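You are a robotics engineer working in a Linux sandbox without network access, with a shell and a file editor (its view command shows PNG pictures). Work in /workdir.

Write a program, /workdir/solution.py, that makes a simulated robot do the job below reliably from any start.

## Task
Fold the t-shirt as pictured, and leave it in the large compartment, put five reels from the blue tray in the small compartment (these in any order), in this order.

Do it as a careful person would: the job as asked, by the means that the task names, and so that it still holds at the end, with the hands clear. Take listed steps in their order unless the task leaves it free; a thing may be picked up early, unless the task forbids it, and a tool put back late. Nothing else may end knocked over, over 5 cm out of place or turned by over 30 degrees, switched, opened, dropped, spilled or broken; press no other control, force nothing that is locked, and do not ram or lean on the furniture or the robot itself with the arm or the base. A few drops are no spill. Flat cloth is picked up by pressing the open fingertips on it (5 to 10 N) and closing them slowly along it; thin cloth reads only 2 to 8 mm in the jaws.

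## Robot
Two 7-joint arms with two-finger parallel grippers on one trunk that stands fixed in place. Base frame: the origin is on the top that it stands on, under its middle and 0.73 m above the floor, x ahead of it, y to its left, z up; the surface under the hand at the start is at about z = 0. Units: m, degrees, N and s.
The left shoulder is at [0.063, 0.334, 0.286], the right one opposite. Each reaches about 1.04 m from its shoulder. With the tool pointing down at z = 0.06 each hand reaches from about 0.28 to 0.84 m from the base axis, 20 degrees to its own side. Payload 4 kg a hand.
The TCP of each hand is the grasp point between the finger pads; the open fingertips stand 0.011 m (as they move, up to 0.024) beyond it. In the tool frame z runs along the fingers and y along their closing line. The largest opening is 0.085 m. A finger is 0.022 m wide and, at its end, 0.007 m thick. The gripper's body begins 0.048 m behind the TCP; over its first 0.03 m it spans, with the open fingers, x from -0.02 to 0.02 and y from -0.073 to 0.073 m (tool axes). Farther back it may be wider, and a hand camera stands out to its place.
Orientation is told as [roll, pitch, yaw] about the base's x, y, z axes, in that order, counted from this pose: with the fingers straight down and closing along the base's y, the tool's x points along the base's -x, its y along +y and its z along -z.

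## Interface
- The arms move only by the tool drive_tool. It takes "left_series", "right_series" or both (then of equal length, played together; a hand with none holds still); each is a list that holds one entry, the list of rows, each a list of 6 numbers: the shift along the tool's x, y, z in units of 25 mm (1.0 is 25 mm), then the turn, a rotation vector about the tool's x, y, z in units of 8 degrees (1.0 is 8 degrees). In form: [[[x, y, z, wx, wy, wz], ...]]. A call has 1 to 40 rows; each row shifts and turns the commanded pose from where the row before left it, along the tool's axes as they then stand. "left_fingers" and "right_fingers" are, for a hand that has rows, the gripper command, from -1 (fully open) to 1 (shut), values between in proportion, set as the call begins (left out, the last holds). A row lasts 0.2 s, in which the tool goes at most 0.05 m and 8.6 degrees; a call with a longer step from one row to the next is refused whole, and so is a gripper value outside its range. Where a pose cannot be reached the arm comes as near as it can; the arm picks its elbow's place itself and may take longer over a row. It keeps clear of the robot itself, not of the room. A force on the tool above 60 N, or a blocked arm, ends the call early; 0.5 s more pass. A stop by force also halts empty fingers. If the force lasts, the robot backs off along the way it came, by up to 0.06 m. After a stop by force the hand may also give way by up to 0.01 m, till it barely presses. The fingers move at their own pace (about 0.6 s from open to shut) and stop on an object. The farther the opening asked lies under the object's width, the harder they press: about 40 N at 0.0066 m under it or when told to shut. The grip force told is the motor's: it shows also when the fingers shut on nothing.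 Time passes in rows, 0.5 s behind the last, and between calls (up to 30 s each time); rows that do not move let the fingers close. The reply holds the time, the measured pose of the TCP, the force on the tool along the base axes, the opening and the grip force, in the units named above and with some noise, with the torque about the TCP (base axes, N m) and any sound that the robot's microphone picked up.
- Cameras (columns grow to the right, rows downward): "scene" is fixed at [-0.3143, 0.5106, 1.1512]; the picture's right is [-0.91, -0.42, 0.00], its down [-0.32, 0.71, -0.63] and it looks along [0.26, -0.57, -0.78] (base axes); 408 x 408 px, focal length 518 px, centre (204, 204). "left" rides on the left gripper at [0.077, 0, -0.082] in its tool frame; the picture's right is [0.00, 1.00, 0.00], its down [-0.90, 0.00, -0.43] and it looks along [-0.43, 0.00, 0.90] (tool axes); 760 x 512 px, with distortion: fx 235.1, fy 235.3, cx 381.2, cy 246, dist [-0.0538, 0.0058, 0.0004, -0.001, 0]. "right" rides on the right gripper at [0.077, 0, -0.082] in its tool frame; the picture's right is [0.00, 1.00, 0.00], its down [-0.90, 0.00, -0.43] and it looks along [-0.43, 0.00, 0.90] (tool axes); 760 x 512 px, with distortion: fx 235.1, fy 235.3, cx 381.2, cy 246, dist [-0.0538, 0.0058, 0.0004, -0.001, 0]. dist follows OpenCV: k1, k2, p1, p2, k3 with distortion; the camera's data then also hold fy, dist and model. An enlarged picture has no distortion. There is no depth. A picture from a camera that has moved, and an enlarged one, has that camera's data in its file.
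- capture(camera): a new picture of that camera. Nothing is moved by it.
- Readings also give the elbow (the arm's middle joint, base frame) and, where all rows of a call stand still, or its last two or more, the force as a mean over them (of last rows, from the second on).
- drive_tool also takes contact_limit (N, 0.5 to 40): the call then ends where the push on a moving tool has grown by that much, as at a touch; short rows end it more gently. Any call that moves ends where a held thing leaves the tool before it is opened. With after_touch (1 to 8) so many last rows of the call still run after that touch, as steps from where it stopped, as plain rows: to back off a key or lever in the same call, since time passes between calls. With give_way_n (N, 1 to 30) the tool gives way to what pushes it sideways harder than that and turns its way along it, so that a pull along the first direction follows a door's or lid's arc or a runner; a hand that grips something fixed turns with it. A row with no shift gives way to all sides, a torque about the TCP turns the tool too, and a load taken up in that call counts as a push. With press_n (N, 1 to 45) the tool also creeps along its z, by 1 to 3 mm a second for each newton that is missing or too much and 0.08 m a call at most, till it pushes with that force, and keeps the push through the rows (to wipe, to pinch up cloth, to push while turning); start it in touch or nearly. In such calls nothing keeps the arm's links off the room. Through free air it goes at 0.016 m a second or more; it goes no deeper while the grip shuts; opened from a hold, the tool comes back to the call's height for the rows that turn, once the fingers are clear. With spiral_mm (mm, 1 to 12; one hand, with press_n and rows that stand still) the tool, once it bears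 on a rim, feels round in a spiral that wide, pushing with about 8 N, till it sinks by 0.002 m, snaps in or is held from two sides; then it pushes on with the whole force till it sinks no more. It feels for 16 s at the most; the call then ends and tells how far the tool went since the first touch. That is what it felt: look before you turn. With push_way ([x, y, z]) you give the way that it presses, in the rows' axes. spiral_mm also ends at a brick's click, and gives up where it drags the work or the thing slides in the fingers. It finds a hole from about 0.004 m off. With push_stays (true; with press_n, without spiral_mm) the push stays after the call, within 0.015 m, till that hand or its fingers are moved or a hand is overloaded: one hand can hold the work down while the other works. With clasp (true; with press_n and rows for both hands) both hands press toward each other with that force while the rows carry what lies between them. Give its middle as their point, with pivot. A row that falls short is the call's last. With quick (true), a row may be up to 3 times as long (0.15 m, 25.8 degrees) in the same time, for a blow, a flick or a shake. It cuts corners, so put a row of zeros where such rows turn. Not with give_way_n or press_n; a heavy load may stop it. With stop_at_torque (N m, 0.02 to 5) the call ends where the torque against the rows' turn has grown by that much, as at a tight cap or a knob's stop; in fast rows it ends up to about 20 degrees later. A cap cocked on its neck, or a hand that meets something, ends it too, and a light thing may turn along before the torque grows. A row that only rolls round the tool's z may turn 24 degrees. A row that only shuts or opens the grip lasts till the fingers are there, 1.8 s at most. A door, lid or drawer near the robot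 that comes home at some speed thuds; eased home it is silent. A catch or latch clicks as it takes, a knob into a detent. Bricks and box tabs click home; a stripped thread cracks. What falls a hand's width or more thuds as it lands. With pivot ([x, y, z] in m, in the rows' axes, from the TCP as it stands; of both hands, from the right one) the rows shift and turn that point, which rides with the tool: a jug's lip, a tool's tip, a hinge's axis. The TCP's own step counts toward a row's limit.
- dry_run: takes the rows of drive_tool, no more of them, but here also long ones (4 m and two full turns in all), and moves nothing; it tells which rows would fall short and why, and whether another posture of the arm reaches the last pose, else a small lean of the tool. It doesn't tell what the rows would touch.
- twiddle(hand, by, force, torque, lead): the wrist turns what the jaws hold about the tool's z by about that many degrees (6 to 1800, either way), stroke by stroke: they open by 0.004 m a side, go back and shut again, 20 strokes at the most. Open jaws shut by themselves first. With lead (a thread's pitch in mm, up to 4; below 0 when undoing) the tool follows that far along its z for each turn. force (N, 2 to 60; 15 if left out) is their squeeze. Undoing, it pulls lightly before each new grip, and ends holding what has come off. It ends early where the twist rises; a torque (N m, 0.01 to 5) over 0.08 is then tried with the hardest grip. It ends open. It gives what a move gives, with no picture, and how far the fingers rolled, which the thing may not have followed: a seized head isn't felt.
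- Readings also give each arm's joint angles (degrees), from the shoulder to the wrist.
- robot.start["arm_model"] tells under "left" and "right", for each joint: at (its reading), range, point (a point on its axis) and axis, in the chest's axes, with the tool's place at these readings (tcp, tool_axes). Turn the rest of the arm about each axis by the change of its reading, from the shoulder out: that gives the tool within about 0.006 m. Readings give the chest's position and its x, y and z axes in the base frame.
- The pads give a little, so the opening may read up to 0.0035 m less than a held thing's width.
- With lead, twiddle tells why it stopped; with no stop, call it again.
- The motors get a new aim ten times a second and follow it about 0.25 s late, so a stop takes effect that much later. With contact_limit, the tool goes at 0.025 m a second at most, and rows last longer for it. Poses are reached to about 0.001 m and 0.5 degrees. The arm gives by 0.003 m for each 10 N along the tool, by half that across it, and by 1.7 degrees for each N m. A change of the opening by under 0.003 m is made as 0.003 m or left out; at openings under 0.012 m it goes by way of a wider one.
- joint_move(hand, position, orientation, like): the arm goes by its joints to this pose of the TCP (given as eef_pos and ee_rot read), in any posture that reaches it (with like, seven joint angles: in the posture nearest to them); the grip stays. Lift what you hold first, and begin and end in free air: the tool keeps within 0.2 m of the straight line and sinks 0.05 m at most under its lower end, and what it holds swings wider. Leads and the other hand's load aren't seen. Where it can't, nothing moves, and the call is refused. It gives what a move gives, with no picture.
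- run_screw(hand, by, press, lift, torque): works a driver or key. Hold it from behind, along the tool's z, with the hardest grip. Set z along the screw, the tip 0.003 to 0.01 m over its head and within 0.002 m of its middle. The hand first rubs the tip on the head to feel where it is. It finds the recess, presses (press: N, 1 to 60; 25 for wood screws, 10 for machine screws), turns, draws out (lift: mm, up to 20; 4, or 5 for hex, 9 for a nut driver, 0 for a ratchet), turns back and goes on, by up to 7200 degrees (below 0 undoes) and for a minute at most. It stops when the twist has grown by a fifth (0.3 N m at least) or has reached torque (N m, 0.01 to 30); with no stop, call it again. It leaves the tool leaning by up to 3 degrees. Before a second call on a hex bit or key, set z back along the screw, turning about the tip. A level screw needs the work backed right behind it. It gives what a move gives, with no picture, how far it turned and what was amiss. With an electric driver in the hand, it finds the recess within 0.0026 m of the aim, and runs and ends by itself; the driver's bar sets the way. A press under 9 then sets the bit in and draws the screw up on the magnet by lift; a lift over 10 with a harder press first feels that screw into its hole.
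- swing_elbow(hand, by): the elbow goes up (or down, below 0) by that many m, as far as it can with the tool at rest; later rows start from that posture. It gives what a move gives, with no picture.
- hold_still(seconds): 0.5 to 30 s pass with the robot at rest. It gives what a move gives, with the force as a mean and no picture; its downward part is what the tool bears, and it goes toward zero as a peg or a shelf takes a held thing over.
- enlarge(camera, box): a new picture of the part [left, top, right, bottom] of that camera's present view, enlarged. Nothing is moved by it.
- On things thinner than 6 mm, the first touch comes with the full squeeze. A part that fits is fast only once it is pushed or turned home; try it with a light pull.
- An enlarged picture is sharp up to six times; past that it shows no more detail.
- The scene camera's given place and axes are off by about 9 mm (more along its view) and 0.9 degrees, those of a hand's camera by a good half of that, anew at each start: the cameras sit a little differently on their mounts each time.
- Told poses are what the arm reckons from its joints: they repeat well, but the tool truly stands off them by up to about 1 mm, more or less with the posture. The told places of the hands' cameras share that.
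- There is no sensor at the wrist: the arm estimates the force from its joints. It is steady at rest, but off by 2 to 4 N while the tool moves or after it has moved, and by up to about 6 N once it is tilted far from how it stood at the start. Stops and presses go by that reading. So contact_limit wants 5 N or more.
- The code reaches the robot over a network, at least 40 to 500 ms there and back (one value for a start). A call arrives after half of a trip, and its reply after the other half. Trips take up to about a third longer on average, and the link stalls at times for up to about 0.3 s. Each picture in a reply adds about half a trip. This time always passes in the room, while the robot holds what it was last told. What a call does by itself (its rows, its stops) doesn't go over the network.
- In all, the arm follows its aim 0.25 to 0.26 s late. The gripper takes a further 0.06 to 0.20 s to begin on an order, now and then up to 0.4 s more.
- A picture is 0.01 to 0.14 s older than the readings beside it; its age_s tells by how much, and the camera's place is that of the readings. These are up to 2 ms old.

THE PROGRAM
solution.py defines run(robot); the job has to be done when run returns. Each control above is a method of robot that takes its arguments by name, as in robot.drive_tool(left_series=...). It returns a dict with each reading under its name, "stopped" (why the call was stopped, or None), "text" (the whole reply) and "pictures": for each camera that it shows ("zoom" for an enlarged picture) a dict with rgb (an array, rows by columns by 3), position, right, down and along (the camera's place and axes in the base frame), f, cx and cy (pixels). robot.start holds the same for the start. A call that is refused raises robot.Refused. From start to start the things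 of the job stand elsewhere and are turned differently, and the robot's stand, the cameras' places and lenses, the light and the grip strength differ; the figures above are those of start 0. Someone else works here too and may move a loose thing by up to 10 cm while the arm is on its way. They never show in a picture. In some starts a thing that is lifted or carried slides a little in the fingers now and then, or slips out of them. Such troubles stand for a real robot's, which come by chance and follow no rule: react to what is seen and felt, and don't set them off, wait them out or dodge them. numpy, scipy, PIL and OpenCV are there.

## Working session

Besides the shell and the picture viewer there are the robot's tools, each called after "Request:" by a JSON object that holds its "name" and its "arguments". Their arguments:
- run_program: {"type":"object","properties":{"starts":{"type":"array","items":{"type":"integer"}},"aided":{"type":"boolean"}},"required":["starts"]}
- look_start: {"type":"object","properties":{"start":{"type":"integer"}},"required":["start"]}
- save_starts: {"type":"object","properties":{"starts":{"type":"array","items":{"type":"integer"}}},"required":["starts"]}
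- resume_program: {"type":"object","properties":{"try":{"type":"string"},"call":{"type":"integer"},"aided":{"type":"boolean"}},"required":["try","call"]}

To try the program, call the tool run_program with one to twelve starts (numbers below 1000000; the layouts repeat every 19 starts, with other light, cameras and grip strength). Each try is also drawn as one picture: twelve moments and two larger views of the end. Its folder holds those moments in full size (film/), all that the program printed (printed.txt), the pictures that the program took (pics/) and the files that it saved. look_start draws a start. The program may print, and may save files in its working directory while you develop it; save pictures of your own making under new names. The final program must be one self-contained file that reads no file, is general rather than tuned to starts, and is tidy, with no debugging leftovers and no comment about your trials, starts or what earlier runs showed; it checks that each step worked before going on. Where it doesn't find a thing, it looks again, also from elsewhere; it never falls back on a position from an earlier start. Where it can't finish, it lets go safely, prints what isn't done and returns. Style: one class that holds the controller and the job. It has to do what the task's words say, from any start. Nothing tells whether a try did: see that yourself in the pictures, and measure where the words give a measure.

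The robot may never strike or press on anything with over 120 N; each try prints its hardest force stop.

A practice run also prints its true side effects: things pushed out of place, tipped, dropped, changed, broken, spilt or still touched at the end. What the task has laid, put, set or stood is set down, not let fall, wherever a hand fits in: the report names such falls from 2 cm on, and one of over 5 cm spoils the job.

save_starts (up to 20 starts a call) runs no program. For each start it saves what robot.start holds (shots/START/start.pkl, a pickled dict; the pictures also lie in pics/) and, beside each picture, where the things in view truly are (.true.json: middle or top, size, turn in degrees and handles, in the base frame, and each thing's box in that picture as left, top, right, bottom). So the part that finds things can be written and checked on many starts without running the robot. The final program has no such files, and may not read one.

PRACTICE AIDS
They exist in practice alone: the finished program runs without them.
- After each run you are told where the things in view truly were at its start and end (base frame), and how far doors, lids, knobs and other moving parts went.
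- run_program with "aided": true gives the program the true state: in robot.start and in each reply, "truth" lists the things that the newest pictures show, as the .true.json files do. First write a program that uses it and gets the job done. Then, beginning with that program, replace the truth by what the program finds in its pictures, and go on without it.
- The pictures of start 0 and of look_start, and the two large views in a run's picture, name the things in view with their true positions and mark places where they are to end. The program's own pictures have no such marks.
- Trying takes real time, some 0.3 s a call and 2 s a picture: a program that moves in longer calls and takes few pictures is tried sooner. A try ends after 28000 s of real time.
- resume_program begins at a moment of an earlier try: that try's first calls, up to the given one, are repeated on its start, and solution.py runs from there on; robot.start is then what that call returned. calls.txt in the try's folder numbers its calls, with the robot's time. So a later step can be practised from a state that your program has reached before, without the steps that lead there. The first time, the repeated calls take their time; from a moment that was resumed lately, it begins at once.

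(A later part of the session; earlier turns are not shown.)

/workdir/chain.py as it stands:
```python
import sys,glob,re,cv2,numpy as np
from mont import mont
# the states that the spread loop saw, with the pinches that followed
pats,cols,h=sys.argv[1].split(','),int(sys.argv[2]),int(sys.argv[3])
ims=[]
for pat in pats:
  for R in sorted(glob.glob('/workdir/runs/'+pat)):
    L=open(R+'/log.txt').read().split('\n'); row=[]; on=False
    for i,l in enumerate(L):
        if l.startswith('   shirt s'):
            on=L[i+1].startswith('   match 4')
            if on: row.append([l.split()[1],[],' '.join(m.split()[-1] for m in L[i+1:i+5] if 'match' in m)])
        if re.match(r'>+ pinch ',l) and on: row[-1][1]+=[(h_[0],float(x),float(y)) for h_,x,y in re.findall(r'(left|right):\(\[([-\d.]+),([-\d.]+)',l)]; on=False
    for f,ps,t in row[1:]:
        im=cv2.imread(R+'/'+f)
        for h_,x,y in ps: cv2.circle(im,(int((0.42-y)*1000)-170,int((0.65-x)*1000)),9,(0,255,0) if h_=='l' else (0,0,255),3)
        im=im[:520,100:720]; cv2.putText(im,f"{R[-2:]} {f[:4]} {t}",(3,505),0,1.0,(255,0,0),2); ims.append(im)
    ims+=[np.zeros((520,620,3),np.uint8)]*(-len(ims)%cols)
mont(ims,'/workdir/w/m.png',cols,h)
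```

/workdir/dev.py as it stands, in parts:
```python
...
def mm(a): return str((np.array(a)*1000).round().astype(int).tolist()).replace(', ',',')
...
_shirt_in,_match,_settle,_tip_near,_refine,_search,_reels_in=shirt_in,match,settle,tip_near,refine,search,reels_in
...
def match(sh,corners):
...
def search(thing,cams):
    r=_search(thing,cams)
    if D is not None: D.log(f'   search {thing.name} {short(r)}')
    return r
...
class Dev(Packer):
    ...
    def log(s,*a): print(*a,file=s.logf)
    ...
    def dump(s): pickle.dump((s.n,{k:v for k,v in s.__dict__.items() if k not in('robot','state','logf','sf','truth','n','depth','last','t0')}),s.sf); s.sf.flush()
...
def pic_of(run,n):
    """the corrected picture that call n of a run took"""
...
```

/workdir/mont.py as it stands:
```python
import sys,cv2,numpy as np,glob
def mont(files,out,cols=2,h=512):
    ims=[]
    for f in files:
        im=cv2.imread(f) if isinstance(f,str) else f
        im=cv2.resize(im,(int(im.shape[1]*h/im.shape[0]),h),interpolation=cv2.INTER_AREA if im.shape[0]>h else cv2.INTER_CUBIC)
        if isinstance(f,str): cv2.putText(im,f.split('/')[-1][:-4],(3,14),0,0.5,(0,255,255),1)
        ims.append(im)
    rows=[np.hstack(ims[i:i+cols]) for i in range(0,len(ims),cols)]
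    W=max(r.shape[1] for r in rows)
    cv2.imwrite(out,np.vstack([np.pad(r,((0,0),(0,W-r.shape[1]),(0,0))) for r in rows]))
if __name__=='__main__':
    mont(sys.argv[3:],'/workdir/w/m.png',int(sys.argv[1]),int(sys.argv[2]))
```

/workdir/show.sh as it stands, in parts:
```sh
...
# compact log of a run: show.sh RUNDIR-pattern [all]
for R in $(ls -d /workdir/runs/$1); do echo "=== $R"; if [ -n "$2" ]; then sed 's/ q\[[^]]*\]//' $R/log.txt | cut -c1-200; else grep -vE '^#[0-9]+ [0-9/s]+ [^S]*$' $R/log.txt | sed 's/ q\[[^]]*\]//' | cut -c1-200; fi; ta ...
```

View /workdir/w/m.png

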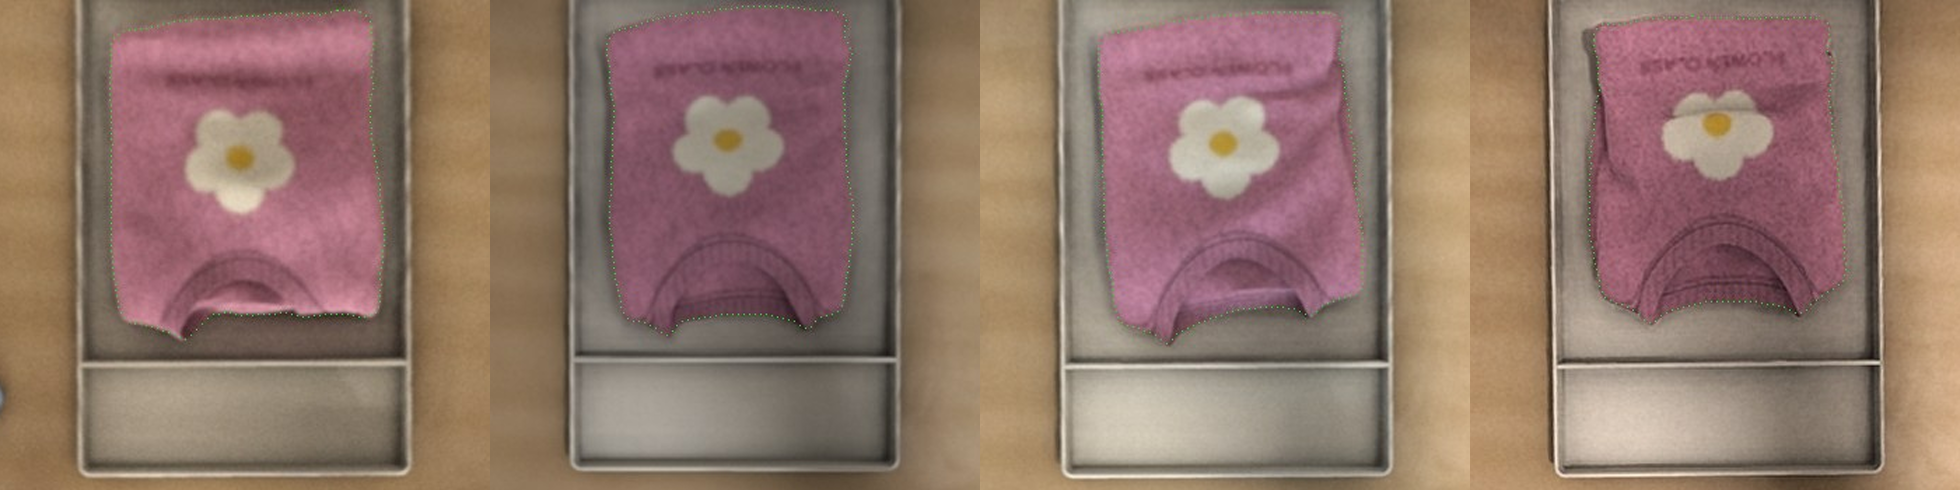

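```bash
cd /workdir && for s in 44 47 48 54; do echo == $s; awk '/>>> fold_sides/{on=1} /> pack_reels|>>> recover/{on=0} on&&/S top/{print} on&&/^>>>+ (fold_hem|turn_into|inspect|fold_sides)/{print}' runs/026_start$s/log.txt | cut -c1-170 | tail -14; done; cat > t_tuck.py <<'E'
import sys,glob,re,json
from dev import *
for R in sorted(glob.glob('/workdir/runs/'+sys.argv[1])):
    L=open(R+'/log.txt').read().split('\n'); S=None
    for l in L:
        if l.startswith('   S top'): S=np.array(json.loads(re.search(r'own (\S+)',l)[1]))/1000
        m=re.match(r'>+ fold_sides @(\d+) \d+s (\S+)',l)
        if m:
            pose=np.array(json.loads(m[2])); print(R[-11:],m[1],m[2],[mm(np.r_[own(pose,p[:2]),p[2]]) for p in S])
E
python t_tuck.py '026*'
```

```text
== 44
   S top 44 own [[555,-174,21],[551,-125,42],[457,-182,22],[456,-237,18]] neck [565,-164,2] open 0.25
   S top 47 own [[557,-175,11],[572,-134,34],[455,-181,21],[455,-236,19]] neck [563,-165,2] open 0.25
   S top 42 own [[558,-174,5],[578,-144,7],[455,-181,20],[455,-237,19]] neck [564,-165,2] open 0.26
>>> turn_into_tray @191 440s pose[0.365,-0.153,-3.082] w[190,187,185,182,180,179,181,179,169] near[2,1,0,-1,-1,-1,0,1,2] far[204,208,200,197,196,205,211,215,219]
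   S top 38 own [[558,-174,5],[578,-144,6],[454,-182,20],[454,-237,17]] neck [564,-165,2] open 0.26
   S top 42 own [[550,-182,6],[571,-142,9],[452,-182,20],[450,-237,17]] neck [562,-165,4] open 0.24
   S top 265 own [[485,-201,67],[488,-114,54],[474,-183,153],[472,-239,158]] neck [462,-161,43] open 0.08
   S top 269 own [[230,-420,70],[226,-334,59],[226,-404,156],[230,-458,160]] neck [198,-381,48] open 0.08
   S top 45 own [[272,-431,10],[269,-331,10],[329,-410,23],[348,-455,20]] neck [249,-383,6] open 0.24
   S top 46 own [[272,-432,9],[266,-333,10],[328,-410,23],[347,-455,21]] neck [249,-383,6] open 0.26
   S top 46 own [[272,-431,9],[267,-332,10],[329,-410,23],[347,-455,21]] neck [250,-383,6] open 0.27
   S top 46 own [[272,-431,9],[267,-332,10],[329,-409,23],[347,-455,21]] neck [250,-382,6] open 0.27
   S top 46 own [[337,-206,9],[332,-107,10],[393,-184,23],[412,-230,21]] neck [315,-158,6] open 0.28
>>> inspect @225 506s 
== 47
   S top 50 own [[551,-176,45],[547,-127,38],[471,-187,17],[477,-104,12]] neck [575,-154,2] open 0.23
   S top 52 own [[584,-170,5],[578,-134,6],[471,-188,17],[477,-104,13]] neck [575,-154,2] open 0.23
>>> turn_into_tray @264 620s pose[0.378,-0.157,2.752] w[174,169,168,168,165,164,162,166,165] near[-2,-1,-1,-1,0,1,2,4,4] far[205,203,205,207,197,202,202,203,204]
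   S top 41 own [[583,-170,5],[577,-134,6],[471,-187,17],[476,-103,12]] neck [575,-154,2] open 0.23
   S top 40 own [[577,-175,5],[571,-127,5],[472,-187,18],[477,-103,13]] neck [576,-153,2] open 0.22
   S top 271 own [[500,-184,66],[489,-119,61],[490,-186,155],[475,-100,148]] neck [464,-157,51] open 0.09
   S top 272 own [[235,-398,67],[225,-333,63],[228,-402,152],[218,-315,150]] neck [203,-369,53] open 0.08
   S top 49 own [[272,-406,8],[259,-338,10],[334,-407,23],[324,-312,25]] neck [239,-372,6] open 0.22
   S top 49 own [[270,-405,7],[258,-336,9],[332,-407,24],[323,-312,25]] neck [237,-370,6] open 0.23
   S top 46 own [[271,-406,7],[258,-337,9],[333,-407,24],[323,-312,25]] neck [238,-371,6] open 0.25
   S top 46 own [[271,-405,7],[258,-337,9],[333,-407,24],[323,-312,25]] neck [238,-371,6] open 0.25
   S top 46 own [[336,-189,7],[324,-121,9],[398,-191,24],[389,-96,25]] neck [303,-155,6] open 0.25
   S top 46 own [[336,-189,7],[324,-120,9],[398,-191,24],[389,-96,25]] neck [303,-154,6] open 0.25
>>> inspect @298 681s 
== 48
   S top 37 own [[162,-181,14],[173,3,6],[485,12,4],[491,-274,6]] neck [585,-157,2] open 0.74
   S top 36 own [[162,-181,14],[173,3,6],[485,12,4],[471,-132,23]] neck [585,-157,2] open 0.72
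   S top 36 own [[163,-180,16],[173,3,6],[485,12,4],[472,-130,22]] neck [585,-157,2] open 0.72
   S top 36 own [[162,-177,11],[173,3,6],[485,12,4],[472,-130,22]] neck [585,-157,2] open 0.72
   S top 36 own [[162,-177,11],[174,4,8],[485,12,1],[472,-130,22]] neck [585,-157,2] open 0.72
   S top 36 own [[158,-167,11],[173,-2,16],[485,1,1],[470,-126,22]] neck [583,-155,2] open 0.7
   S top 36 own [[158,-167,11],[170,-114,24],[486,-50,5],[470,-126,22]] neck [583,-155,2] open 0.52
   S top 36 own [[158,-167,11],[170,-114,24],[486,-49,4],[470,-130,25]] neck [583,-155,2] open 0.52
   S top 36 own [[158,-167,11],[170,-114,24],[486,-49,5],[469,-128,25]] neck [583,-155,2] open 0.52
   S top 36 own [[158,-167,11],[170,-114,24],[486,-49,2],[469,-128,25]] neck [583,-155,2] open 0.52
   S top 39 own [[158,-167,11],[170,-114,24],[488,-41,3],[469,-128,25]] neck [583,-155,2] open 0.53
   S top 37 own [[158,-167,11],[170,-114,24],[484,-186,29],[466,-154,13]] neck [584,-156,2] open 0.48
   S top 38 own [[158,-167,11],[169,-121,27],[481,-185,32],[464,-151,17]] neck [584,-156,2] open 0.48
   S top 38 own [[158,-167,11],[166,-129,18],[480,-206,31],[464,-151,17]] neck [584,-156,2] open 0.48
== 54
   S top 43 own [[558,-172,43],[577,-138,24],[472,-195,18],[468,-100,7]] neck [570,-149,2] open 0.24
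   S top 35 own [[594,-171,2],[588,-136,2],[472,-195,19],[468,-100,6]] neck [570,-149,2] open 0.26
>>> turn_into_tray @133 281s pose[0.373,-0.148,-0.237] w[173,173,174,173,173,171,170,173,166] near[1,1,0,0,-1,0,0,0,-1] far[219,214,213,213,211,213,213,213,218]
   S top 35 own [[594,-171,2],[588,-136,2],[472,-195,19],[468,-100,7]] neck [570,-149,2] open 0.25
   S top 34 own [[584,-172,2],[576,-133,2],[465,-195,18],[465,-100,6]] neck [565,-149,2] open 0.23
   S top 265 own [[510,-183,54],[507,-113,55],[489,-195,167],[469,-103,158]] neck [493,-156,60] open 0.1
   S top 268 own [[235,-395,53],[228,-320,54],[232,-408,165],[207,-317,161]] neck [216,-367,61] open 0.07
   S top 45 own [[252,-402,9],[252,-319,9],[351,-411,13],[340,-318,26]] neck [250,-369,8] open 0.22
   S top 47 own [[251,-401,9],[252,-319,9],[350,-410,13],[339,-318,26]] neck [249,-368,8] open 0.22
   S top 46 own [[252,-401,8],[252,-319,9],[351,-410,13],[339,-318,26]] neck [249,-368,7] open 0.24
   S top 46 own [[251,-400,8],[252,-318,9],[351,-409,13],[339,-317,26]] neck [249,-368,7] open 0.24
   S top 46 own [[317,-193,8],[317,-111,9],[417,-201,13],[404,-109,26]] neck [315,-160,7] open 0.25
   S top 46 own [[317,-193,8],[317,-111,9],[417,-201,13],[404,-109,26]] neck [314,-160,7] open 0.25
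>>> inspect @167 343s 
026_start43 127 [0.164,-0.146,0.873] ['[-2,-162,5]', '[-2,151,13]', '[318,207,6]', '[319,-148,1]']
026_start43 260 [0.164,-0.143,0.247] ['[6,-149,12]', '[3,148,2]', '[306,154,6]', '[330,-147,1]']
026_start44 84 [0.169,-0.151,-0.191] ['[5,-159,5]', '[-1,159,7]', '[301,161,11]', '[330,-143,7]']
026_start44 146 [0.166,-0.147,-1.462] ['[6,-162,3]', '[-1,150,11]', '[305,169,4]', '[304,-153,1]']
026_start47 84 [0.165,-0.146,1.335] ['[0,-162,3]', '[2,155,9]', '[293,167,12]', '[297,-163,1]']
026_start47 145 [0.167,-0.147,-0.486] ['[2,-162,2]', '[-6,158,10]', '[299,166,1]', '[344,-169,4]']
026_start47 214 [0.168,-0.149,-0.271] ['[5,-160,5]', '[-4,158,5]', '[328,163,1]', '[347,-165,5]']
026_start48 84 [0.169,-0.147,-1.002] ['[0,-164,5]', '[-1,160,3]', '[323,152,3]', '[321,-156,1]']
026_start48 262 [0.168,-0.150,-0.409] ['[8,-157,2]', '[4,155,7]', '[316,164,4]', '[324,-149,1]']
026_start49 84 [0.169,-0.144,1.331] ['[8,-160,7]', '[3,152,5]', '[311,129,1]', '[299,-163,1]']
026_start49 145 [0.166,-0.147,0.042] ['[5,-163,2]', '[0,155,8]', '[309,164,1]', '[358,-170,4]']
026_start49 234 [0.169,-0.147,-1.762] ['[3,-161,2]', '[-2,158,7]', '[347,151,1]', '[349,-156,1]']
026_start53 84 [0.166,-0.145,-0.346] ['[0,-162,2]', '[4,158,7]', '[324,145,6]', '[318,-148,1]']
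026_start54 83 [0.167,-0.151,0.553] ['[4,-157,9]', '[3,159,8]', '[320,148,1]', '[308,-224,1]']
```

```bash
cd /workdir && for s in 43 44 52 54 45 47; do echo == $s; awk '/>>>> first_hold/{on=1} /lay_between/{if(on)exit} on{print}' runs/026_start$s/log.txt | sed 's/ q\[[^]]*\]//' | cut -c1-150 | head -18 | grep -v '^>'; done
```

```text
== 43
#45 76s/183 l [242,-247,54] [0,0,90] F[0,-1,1] g40.3 
#46 78s/198 l [242,-249,25] [0,0,90] F[-1,1,0] g40.3 
   S top 111 own [[113,-155,1],[185,-146,1],[242,-248,1],[137,-74,1]] neck [276,-173,5] open 0.21
#47 80s/226 l [242,-249,26] [0,0,90] F[-1,1,1] g4.3 
   S top 111 own [[113,-155,1],[185,-147,1],[241,-248,13],[137,-74,1]] neck [276,-173,5] open 0.2
<<<< first_hold left
#48 84s/280 l [458,-207,558] [-27,33,90] F[0,-1,-1] g4.3 
   S top 561 own [[557,-182,74],[460,-90,238],[463,-213,547],[450,-222,84]] neck [367,-219,324] open 0.11
#49 87s/322 l [500,330,43] [0,0,90] F[0,-1,0] g4.3 
   S top 46 own [[607,-68,6],[543,154,2],[500,331,29],[453,-49,6]] neck [435,154,7] open 0.41
#50 90s/356 r [376,-150,391] [0,5,0] F[2,-1,-1] g85.3 
   S top 46 own [[607,-68,6],[543,154,2],[500,330,30],[453,-49,6]] neck [435,154,7] open 0.41
#51 90s enlarge right
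   shirt s051.jpg mid[504,137] area 0.059 print 0.00
== 44
#46 86s/190 l [242,-252,56] [0,0,90] F[0,-2,1] g40.4 
#47 87s/205 l [239,-251,25] [0,0,90] F[1,-1,2] g40.4 
   S top 111 own [[113,-155,1],[185,-146,1],[242,-248,1],[137,-74,1]] neck [276,-173,5] open 0.21
#48 93s/261 l [239,-251,26] [0,0,90] F[1,-2,2] g4.8 
   S top 111 own [[113,-155,1],[185,-146,1],[239,-247,10],[137,-74,1]] neck [276,-173,5] open 0.2
<<<< first_hold left
#49 97s/307 l [459,-208,557] [-27,33,90] F[1,-2,1] g4.4 
   S top 557 own [[510,-158,61],[470,-123,220],[467,-212,543],[433,-251,86]] neck [390,-164,315] open 0.11
#50 100s/351 l [499,331,43] [0,0,90] F[1,0,0] g4.4 
   S top 49 own [[492,34,1],[506,137,1],[500,335,26],[504,-69,6]] neck [409,157,2] open 0.36
#51 104s/380 r [373,-150,390] [0,5,1] F[-2,0,1] g85.2 
   S top 49 own [[492,34,1],[506,137,1],[500,334,27],[504,-69,6]] neck [409,157,2] open 0.36
#52 104s enlarge right
   shirt s052.jpg mid[495,143] area 0.053 print 0.10
== 52
#46 86s/227 l [244,-253,57] [0,0,90] F[-2,-1,2] g40.0 
#47 88s/273 l [242,-250,24] [0,0,90] F[-1,-1,5] g40.0 
   S top 111 own [[113,-155,1],[185,-146,1],[241,-248,1],[137,-74,1]] neck [276,-173,5] open 0.2
#48 91s/308 l [241,-251,26] [0,0,90] F[-2,0,6] g4.1 
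   S top 111 own [[113,-155,1],[185,-147,1],[241,-249,10],[137,-74,1]] neck [276,-173,5] open 0.2
<<<< first_hold left
#49 95s/365 l [459,-207,556] [-27,33,90] F[-1,-3,-1] g4.1 
   S top 556 own [[528,-137,69],[423,-117,229],[466,-213,543],[479,-233,86]] neck [381,-203,316] open 0.1
#50 99s/429 l [502,330,46] [0,0,90] F[-1,-1,0] g4.1 
   S top 53 own [[519,47,1],[450,105,2],[501,331,30],[526,-54,16]] neck [432,158,9] open 0.3
#51 103s/479 r [374,-151,390] [0,5,0] F[1,0,-1] g85.3 
#52 103s enlarge right
   shirt s052.jpg mid[501,160] area 0.042 print 0.02
#53 106s/506 l [501,331,45] [0,0,90] F[-1,-2,0] g40.0 
== 54
#45 75s/178 l [244,-253,55] [0,0,90] F[0,0,-1] g40.8 
#46 77s/189 l [242,-252,24] [0,0,90] F[1,0,2] g40.8 
   S top 111 own [[113,-155,1],[185,-146,1],[241,-248,1],[137,-74,1]] neck [276,-173,5] open 0.2
#47 79s/217 l [243,-252,26] [0,0,90] F[0,1,2] g3.5 
   S top 111 own [[113,-155,1],[185,-147,1],[243,-249,9],[137,-74,1]] neck [276,-173,5] open 0.2
<<<< first_hold left
#48 83s/267 l [458,-205,558] [-27,33,90] F[1,-1,-1] g3.5 
   S top 557 own [[534,-149,71],[442,-94,234],[466,-210,544],[434,-222,85]] neck [370,-246,325] open 0.11
#49 86s/308 l [501,330,44] [0,0,90] F[2,-1,0] g3.5 
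   S top 44 own [[582,5,2],[544,128,2],[501,333,27],[458,-60,9]] neck [416,161,2] open 0.4
#50 90s/339 r [376,-150,391] [0,5,0] F[-1,1,2] g85.3 
   S top 44 own [[582,5,2],[544,128,2],[502,333,27],[458,-60,9]] neck [416,161,2] open 0.4
#51 90s enlarge right
   shirt s051.jpg mid[491,140] area 0.056 print 0.00
== 45
#46 82s/207 l [132,-67,53] [0,0,90] F[0,-2,0] g39.7 
#47 84s/277 l [130,-69,25] [0,0,90] F[2,-2,0] g39.7 
   S top 111 own [[265,-164,1],[193,-174,1],[137,-73,1],[241,-246,1]] neck [102,-147,5] open 0.2
#48 87s/305 l [130,-69,26] [0,0,90] F[2,-2,5] g3.1 
   S top 111 own [[265,-164,1],[193,-173,1],[132,-71,6],[241,-246,1]] neck [102,-147,5] open 0.2
<<<< first_hold left
#49 90s/367 l [460,-208,556] [-26,33,90] F[2,-4,-1] g3.1 
   S top 564 own [[507,-286,109],[522,-236,258],[471,-220,542],[462,-185,120]] neck [558,-241,347] open 0.11
#50 94s/427 l [501,328,44] [0,0,90] F[1,-1,-2] g3.1 
   S top 51 own [[561,-140,2],[539,49,2],[502,327,23],[483,-76,2]] neck [546,114,9] open 0.35
#51 98s/464 r [375,-149,390] [0,5,0] F[-1,0,0] g85.3 
#52 98s enlarge right
   shirt s052.jpg mid[496,67] area 0.051 print 0.01
== 47
#46 91s/193 l [136,-70,56] [0,0,90] F[1,2,-1] g39.6 
#47 93s/208 l [138,-69,25] [0,0,90] F[1,1,-1] g39.6 
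   S top 111 own [[265,-164,1],[193,-173,1],[137,-72,1],[241,-246,1]] neck [102,-147,5] open 0.2
#48 95s/236 l [137,-69,26] [0,0,90] F[1,-2,5] g4.3 
   S top 111 own [[265,-164,1],[193,-173,1],[137,-73,13],[241,-246,1]] neck [102,-147,5] open 0.2
<<<< first_hold left
#49 98s/285 l [459,-209,557] [-27,32,90] F[1,0,1] g4.3 
   S top 560 own [[419,-300,102],[485,-324,250],[465,-220,548],[454,-189,114]] neck [544,-214,342] open 0.1
#50 102s/324 l [498,330,44] [0,0,90] F[-2,0,2] g4.0 
   S top 42 own [[392,-148,11],[539,1,3],[498,325,30],[456,-85,1]] neck [531,118,2] open 0.33
#51 106s/365 r [373,-150,389] [0,5,0] F[-1,0,-1] g85.3 
   S top 42 own [[392,-148,10],[539,1,3],[498,324,31],[456,-85,1]] neck [531,118,2] open 0.33
#52 106s enlarge right
   shirt s052.jpg mid[478,69] area 0.047 print 0.00
```

```bash
cd /workdir && python chain.py '026*43,026*44,026*51,026*52,026*53,026*48' 7 235
```

```text
(no output)
```

View /workdir/w/m.png

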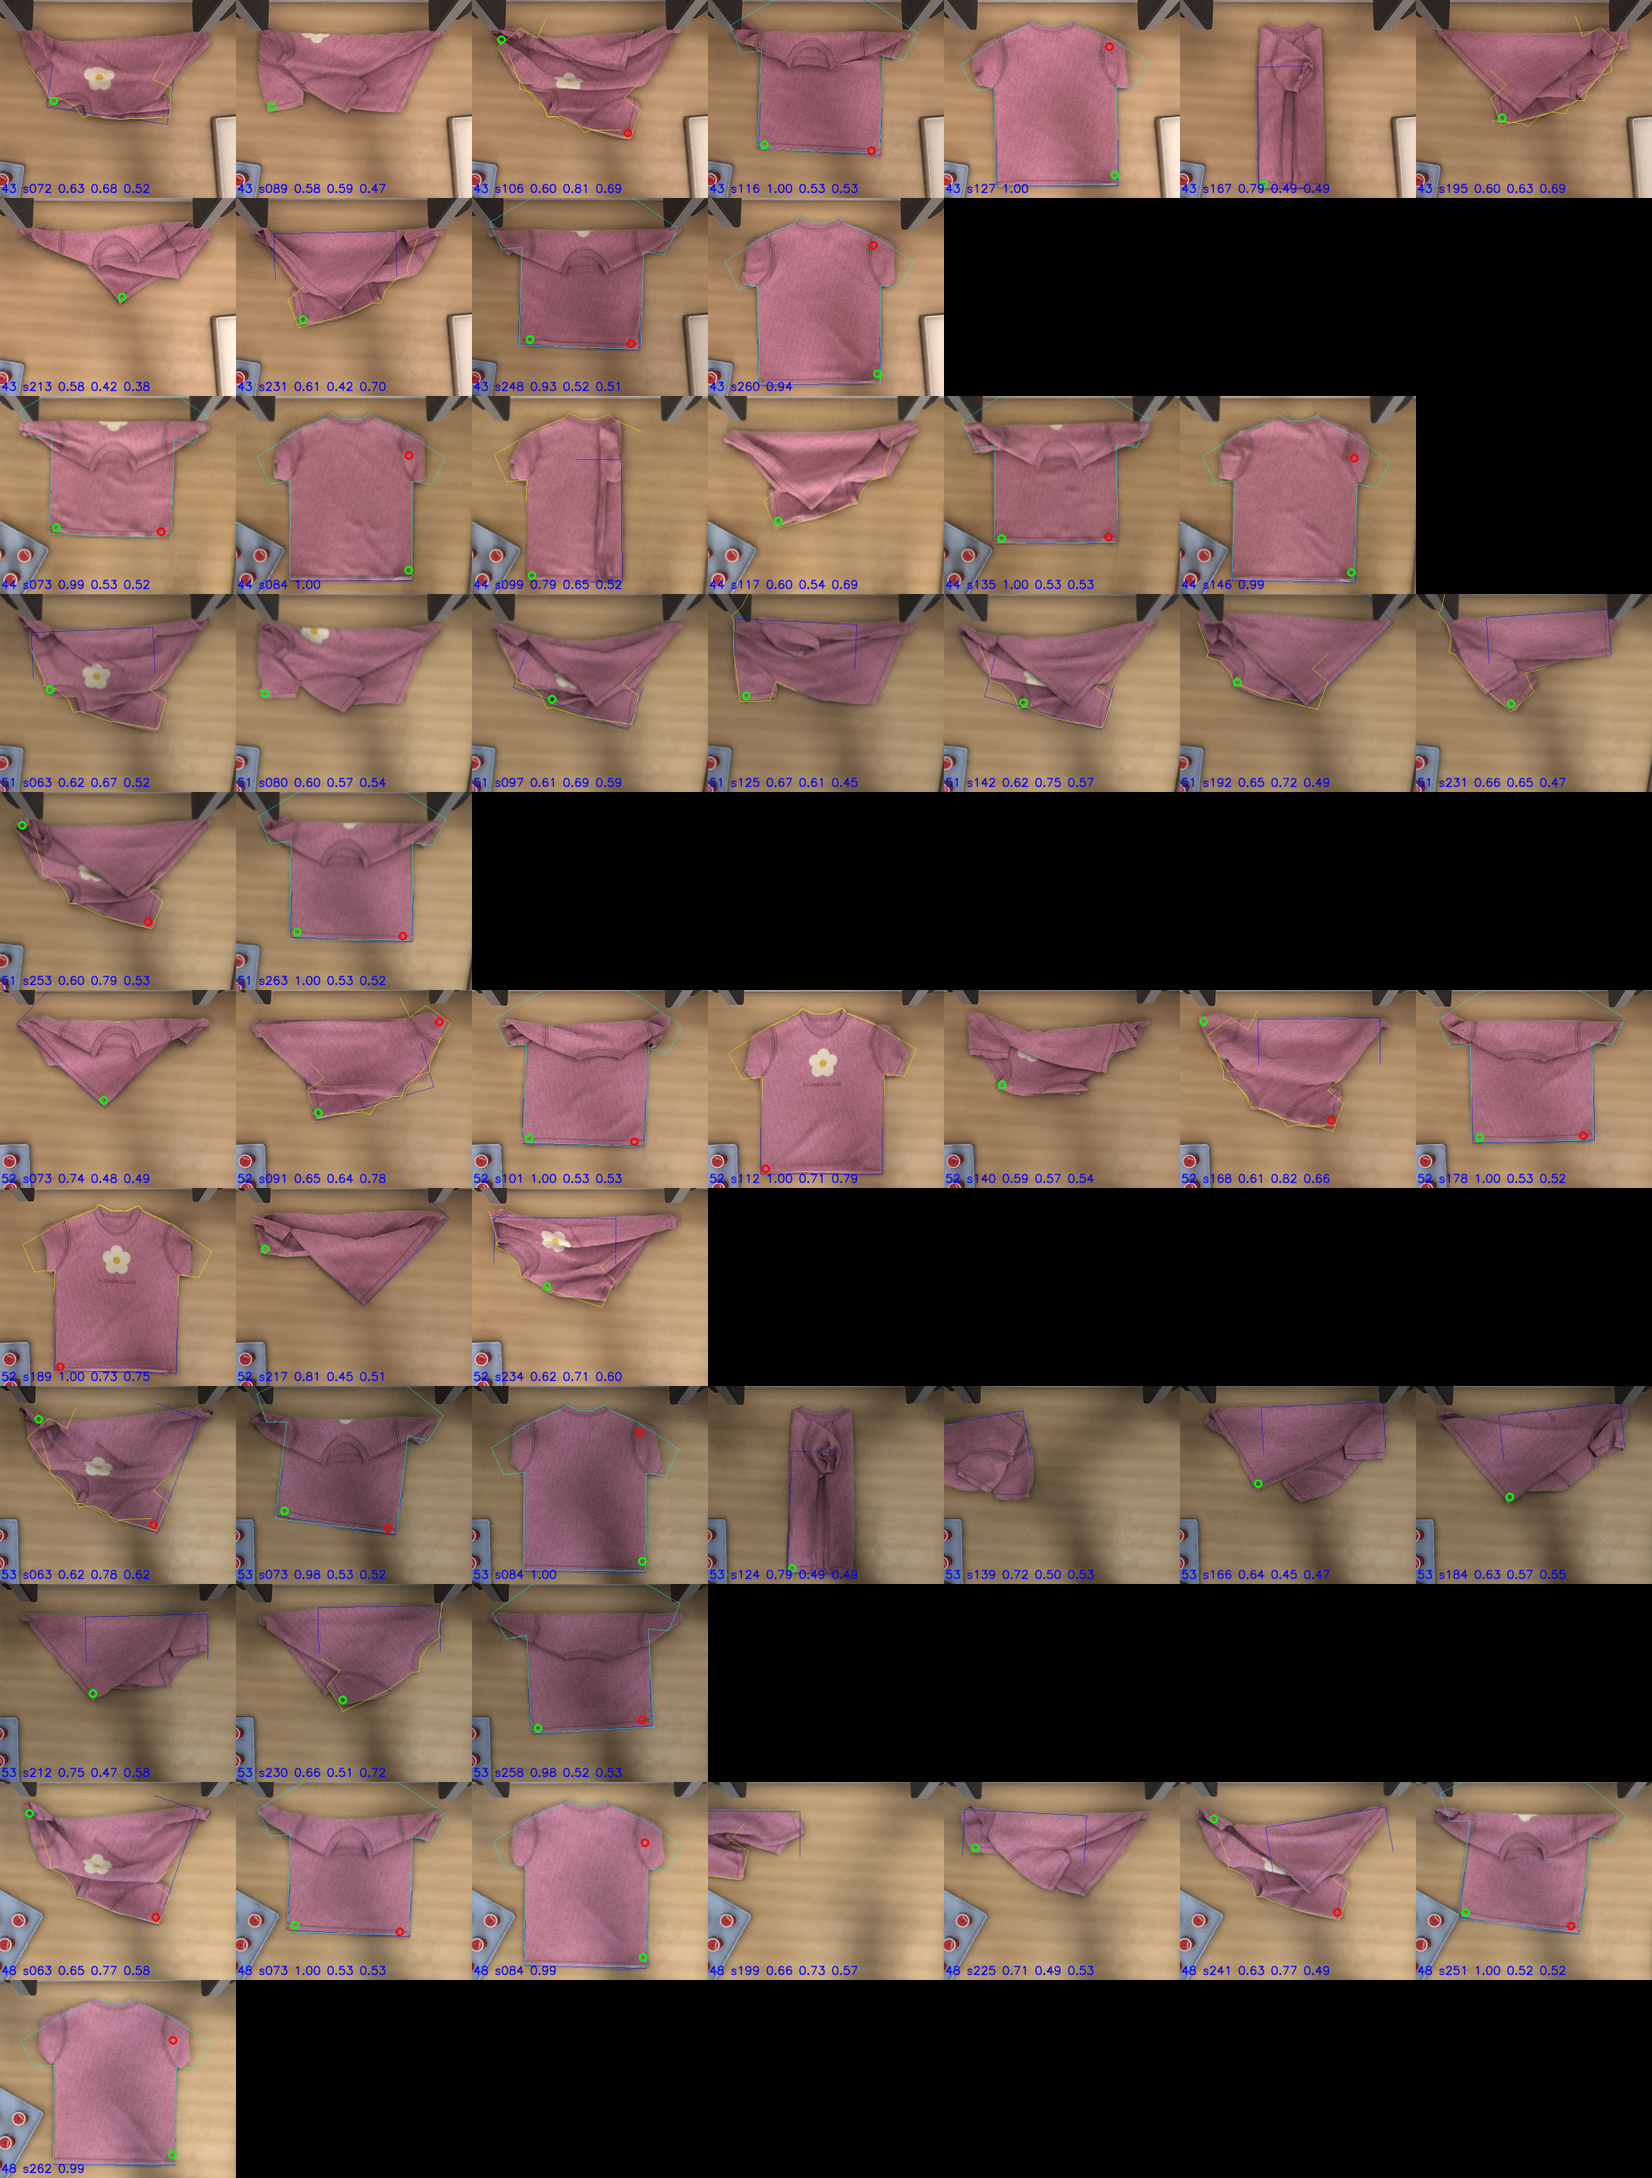

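```bash
cd /workdir && cat t_states.py; ls runs | sed 's/_.*//' | uniq -c | tail -12
```

```text
import glob,re,numpy as np,cv2,sys
from mont import mont
ims=[]
for R in sorted(glob.glob('runs/'+sys.argv[1])):
    L=open(R+'/log.txt').read().split('\n'); on=False
    for i,l in enumerate(L):
        if re.match(r'>+ shake_out ',l): on=True
        if 'FAILED' in l: on=False
        if on and l.startswith('   shirt s') and L[i+1].startswith('   match 4'):
            on=False; ms=[]
            for k in L[i+1:i+8]:
                m=re.match(r'   match (\d+) \[.*,.*,(.*)\] (.*)',k)
                if m: ms.append((float(m[3]),float(m[2])))
                if k.startswith('#'): break
            im=cv2.imread(R+'/'+l.split()[1])[:500,100:700]; im[:,:4]=0
            cv2.putText(im,f"{R[-2:]} {l.split()[1][:4]}",(8,430),0,1.3,(255,255,255),3)
            b=max(ms[1:]) if len(ms)>1 else (0,0)
            cv2.putText(im,f"H{ms[0][0]:.2f} {ms[0][1]:.0f} S{b[0]:.2f} {b[1]:.0f}",(8,485),0,1.3,(255,0,0),3); ims.append((b[0],im))
ims=[im for _,im in sorted(ims,key=lambda t:t[0])]
print(len(ims)); mont(ims,'w/m.png',9,180)
      1 015
      1 016
     12 017
      4 018
      2 019
      4 020
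      1 021
      1 022
     12 023
      1 024
     12 025
     12 026
```

```bash
cd /workdir && cat > mkdata.py <<'E'
import sys,glob,re,json,functools
from dev import *
import dev
dev.states=functools.lru_cache(2)(dev.states)
out=[]
for pat in sys.argv[2:]:
  for R in sorted(glob.glob('/workdir/runs/'+pat)):
    L=open(R+'/log.txt').read().split('\n'); S=None; step=None; run=R.split('/')[-1]
    for i,l in enumerate(L):
        if l.startswith('   S top'): S=np.array(json.loads(re.search(r'own (\S+)',l)[1])+[json.loads(re.search(r'neck (\S+)',l)[1])])/1000
        m=re.match(r'>+ (shake_out|take_sleeves|lay_by_sleeves|lay_by_hem|recover|survey) ',l)
        if m: step=m[1]
        if l.startswith('   shirt s') and L[i+1].startswith('   match 4'):
            n=int(l.split()[1][1:4])
            try: sh=dev._shirt_in(pic_of(run,n))
            except Exception as e: print(run,n,e); continue
            if sh is None: continue
            v=sh.view; out.append(dict(run=run,n=n,step=step,S=S,mask=np.packbits(sh.mask),shape=sh.mask.shape,pale=np.packbits(sh.pale),border=sh.border,normals=sh.normals,jpg=cv2.imencode('.jpg',v.rgb[...,::-1])[1]))
pickle.dump(out,open(sys.argv[1],'wb')); print(len(out))
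E
(python mkdata.py w/d26.pkl '026*' &  python mkdata.py w/d25.pkl '023*' '025*'; wait)
```

```text
122
206
```

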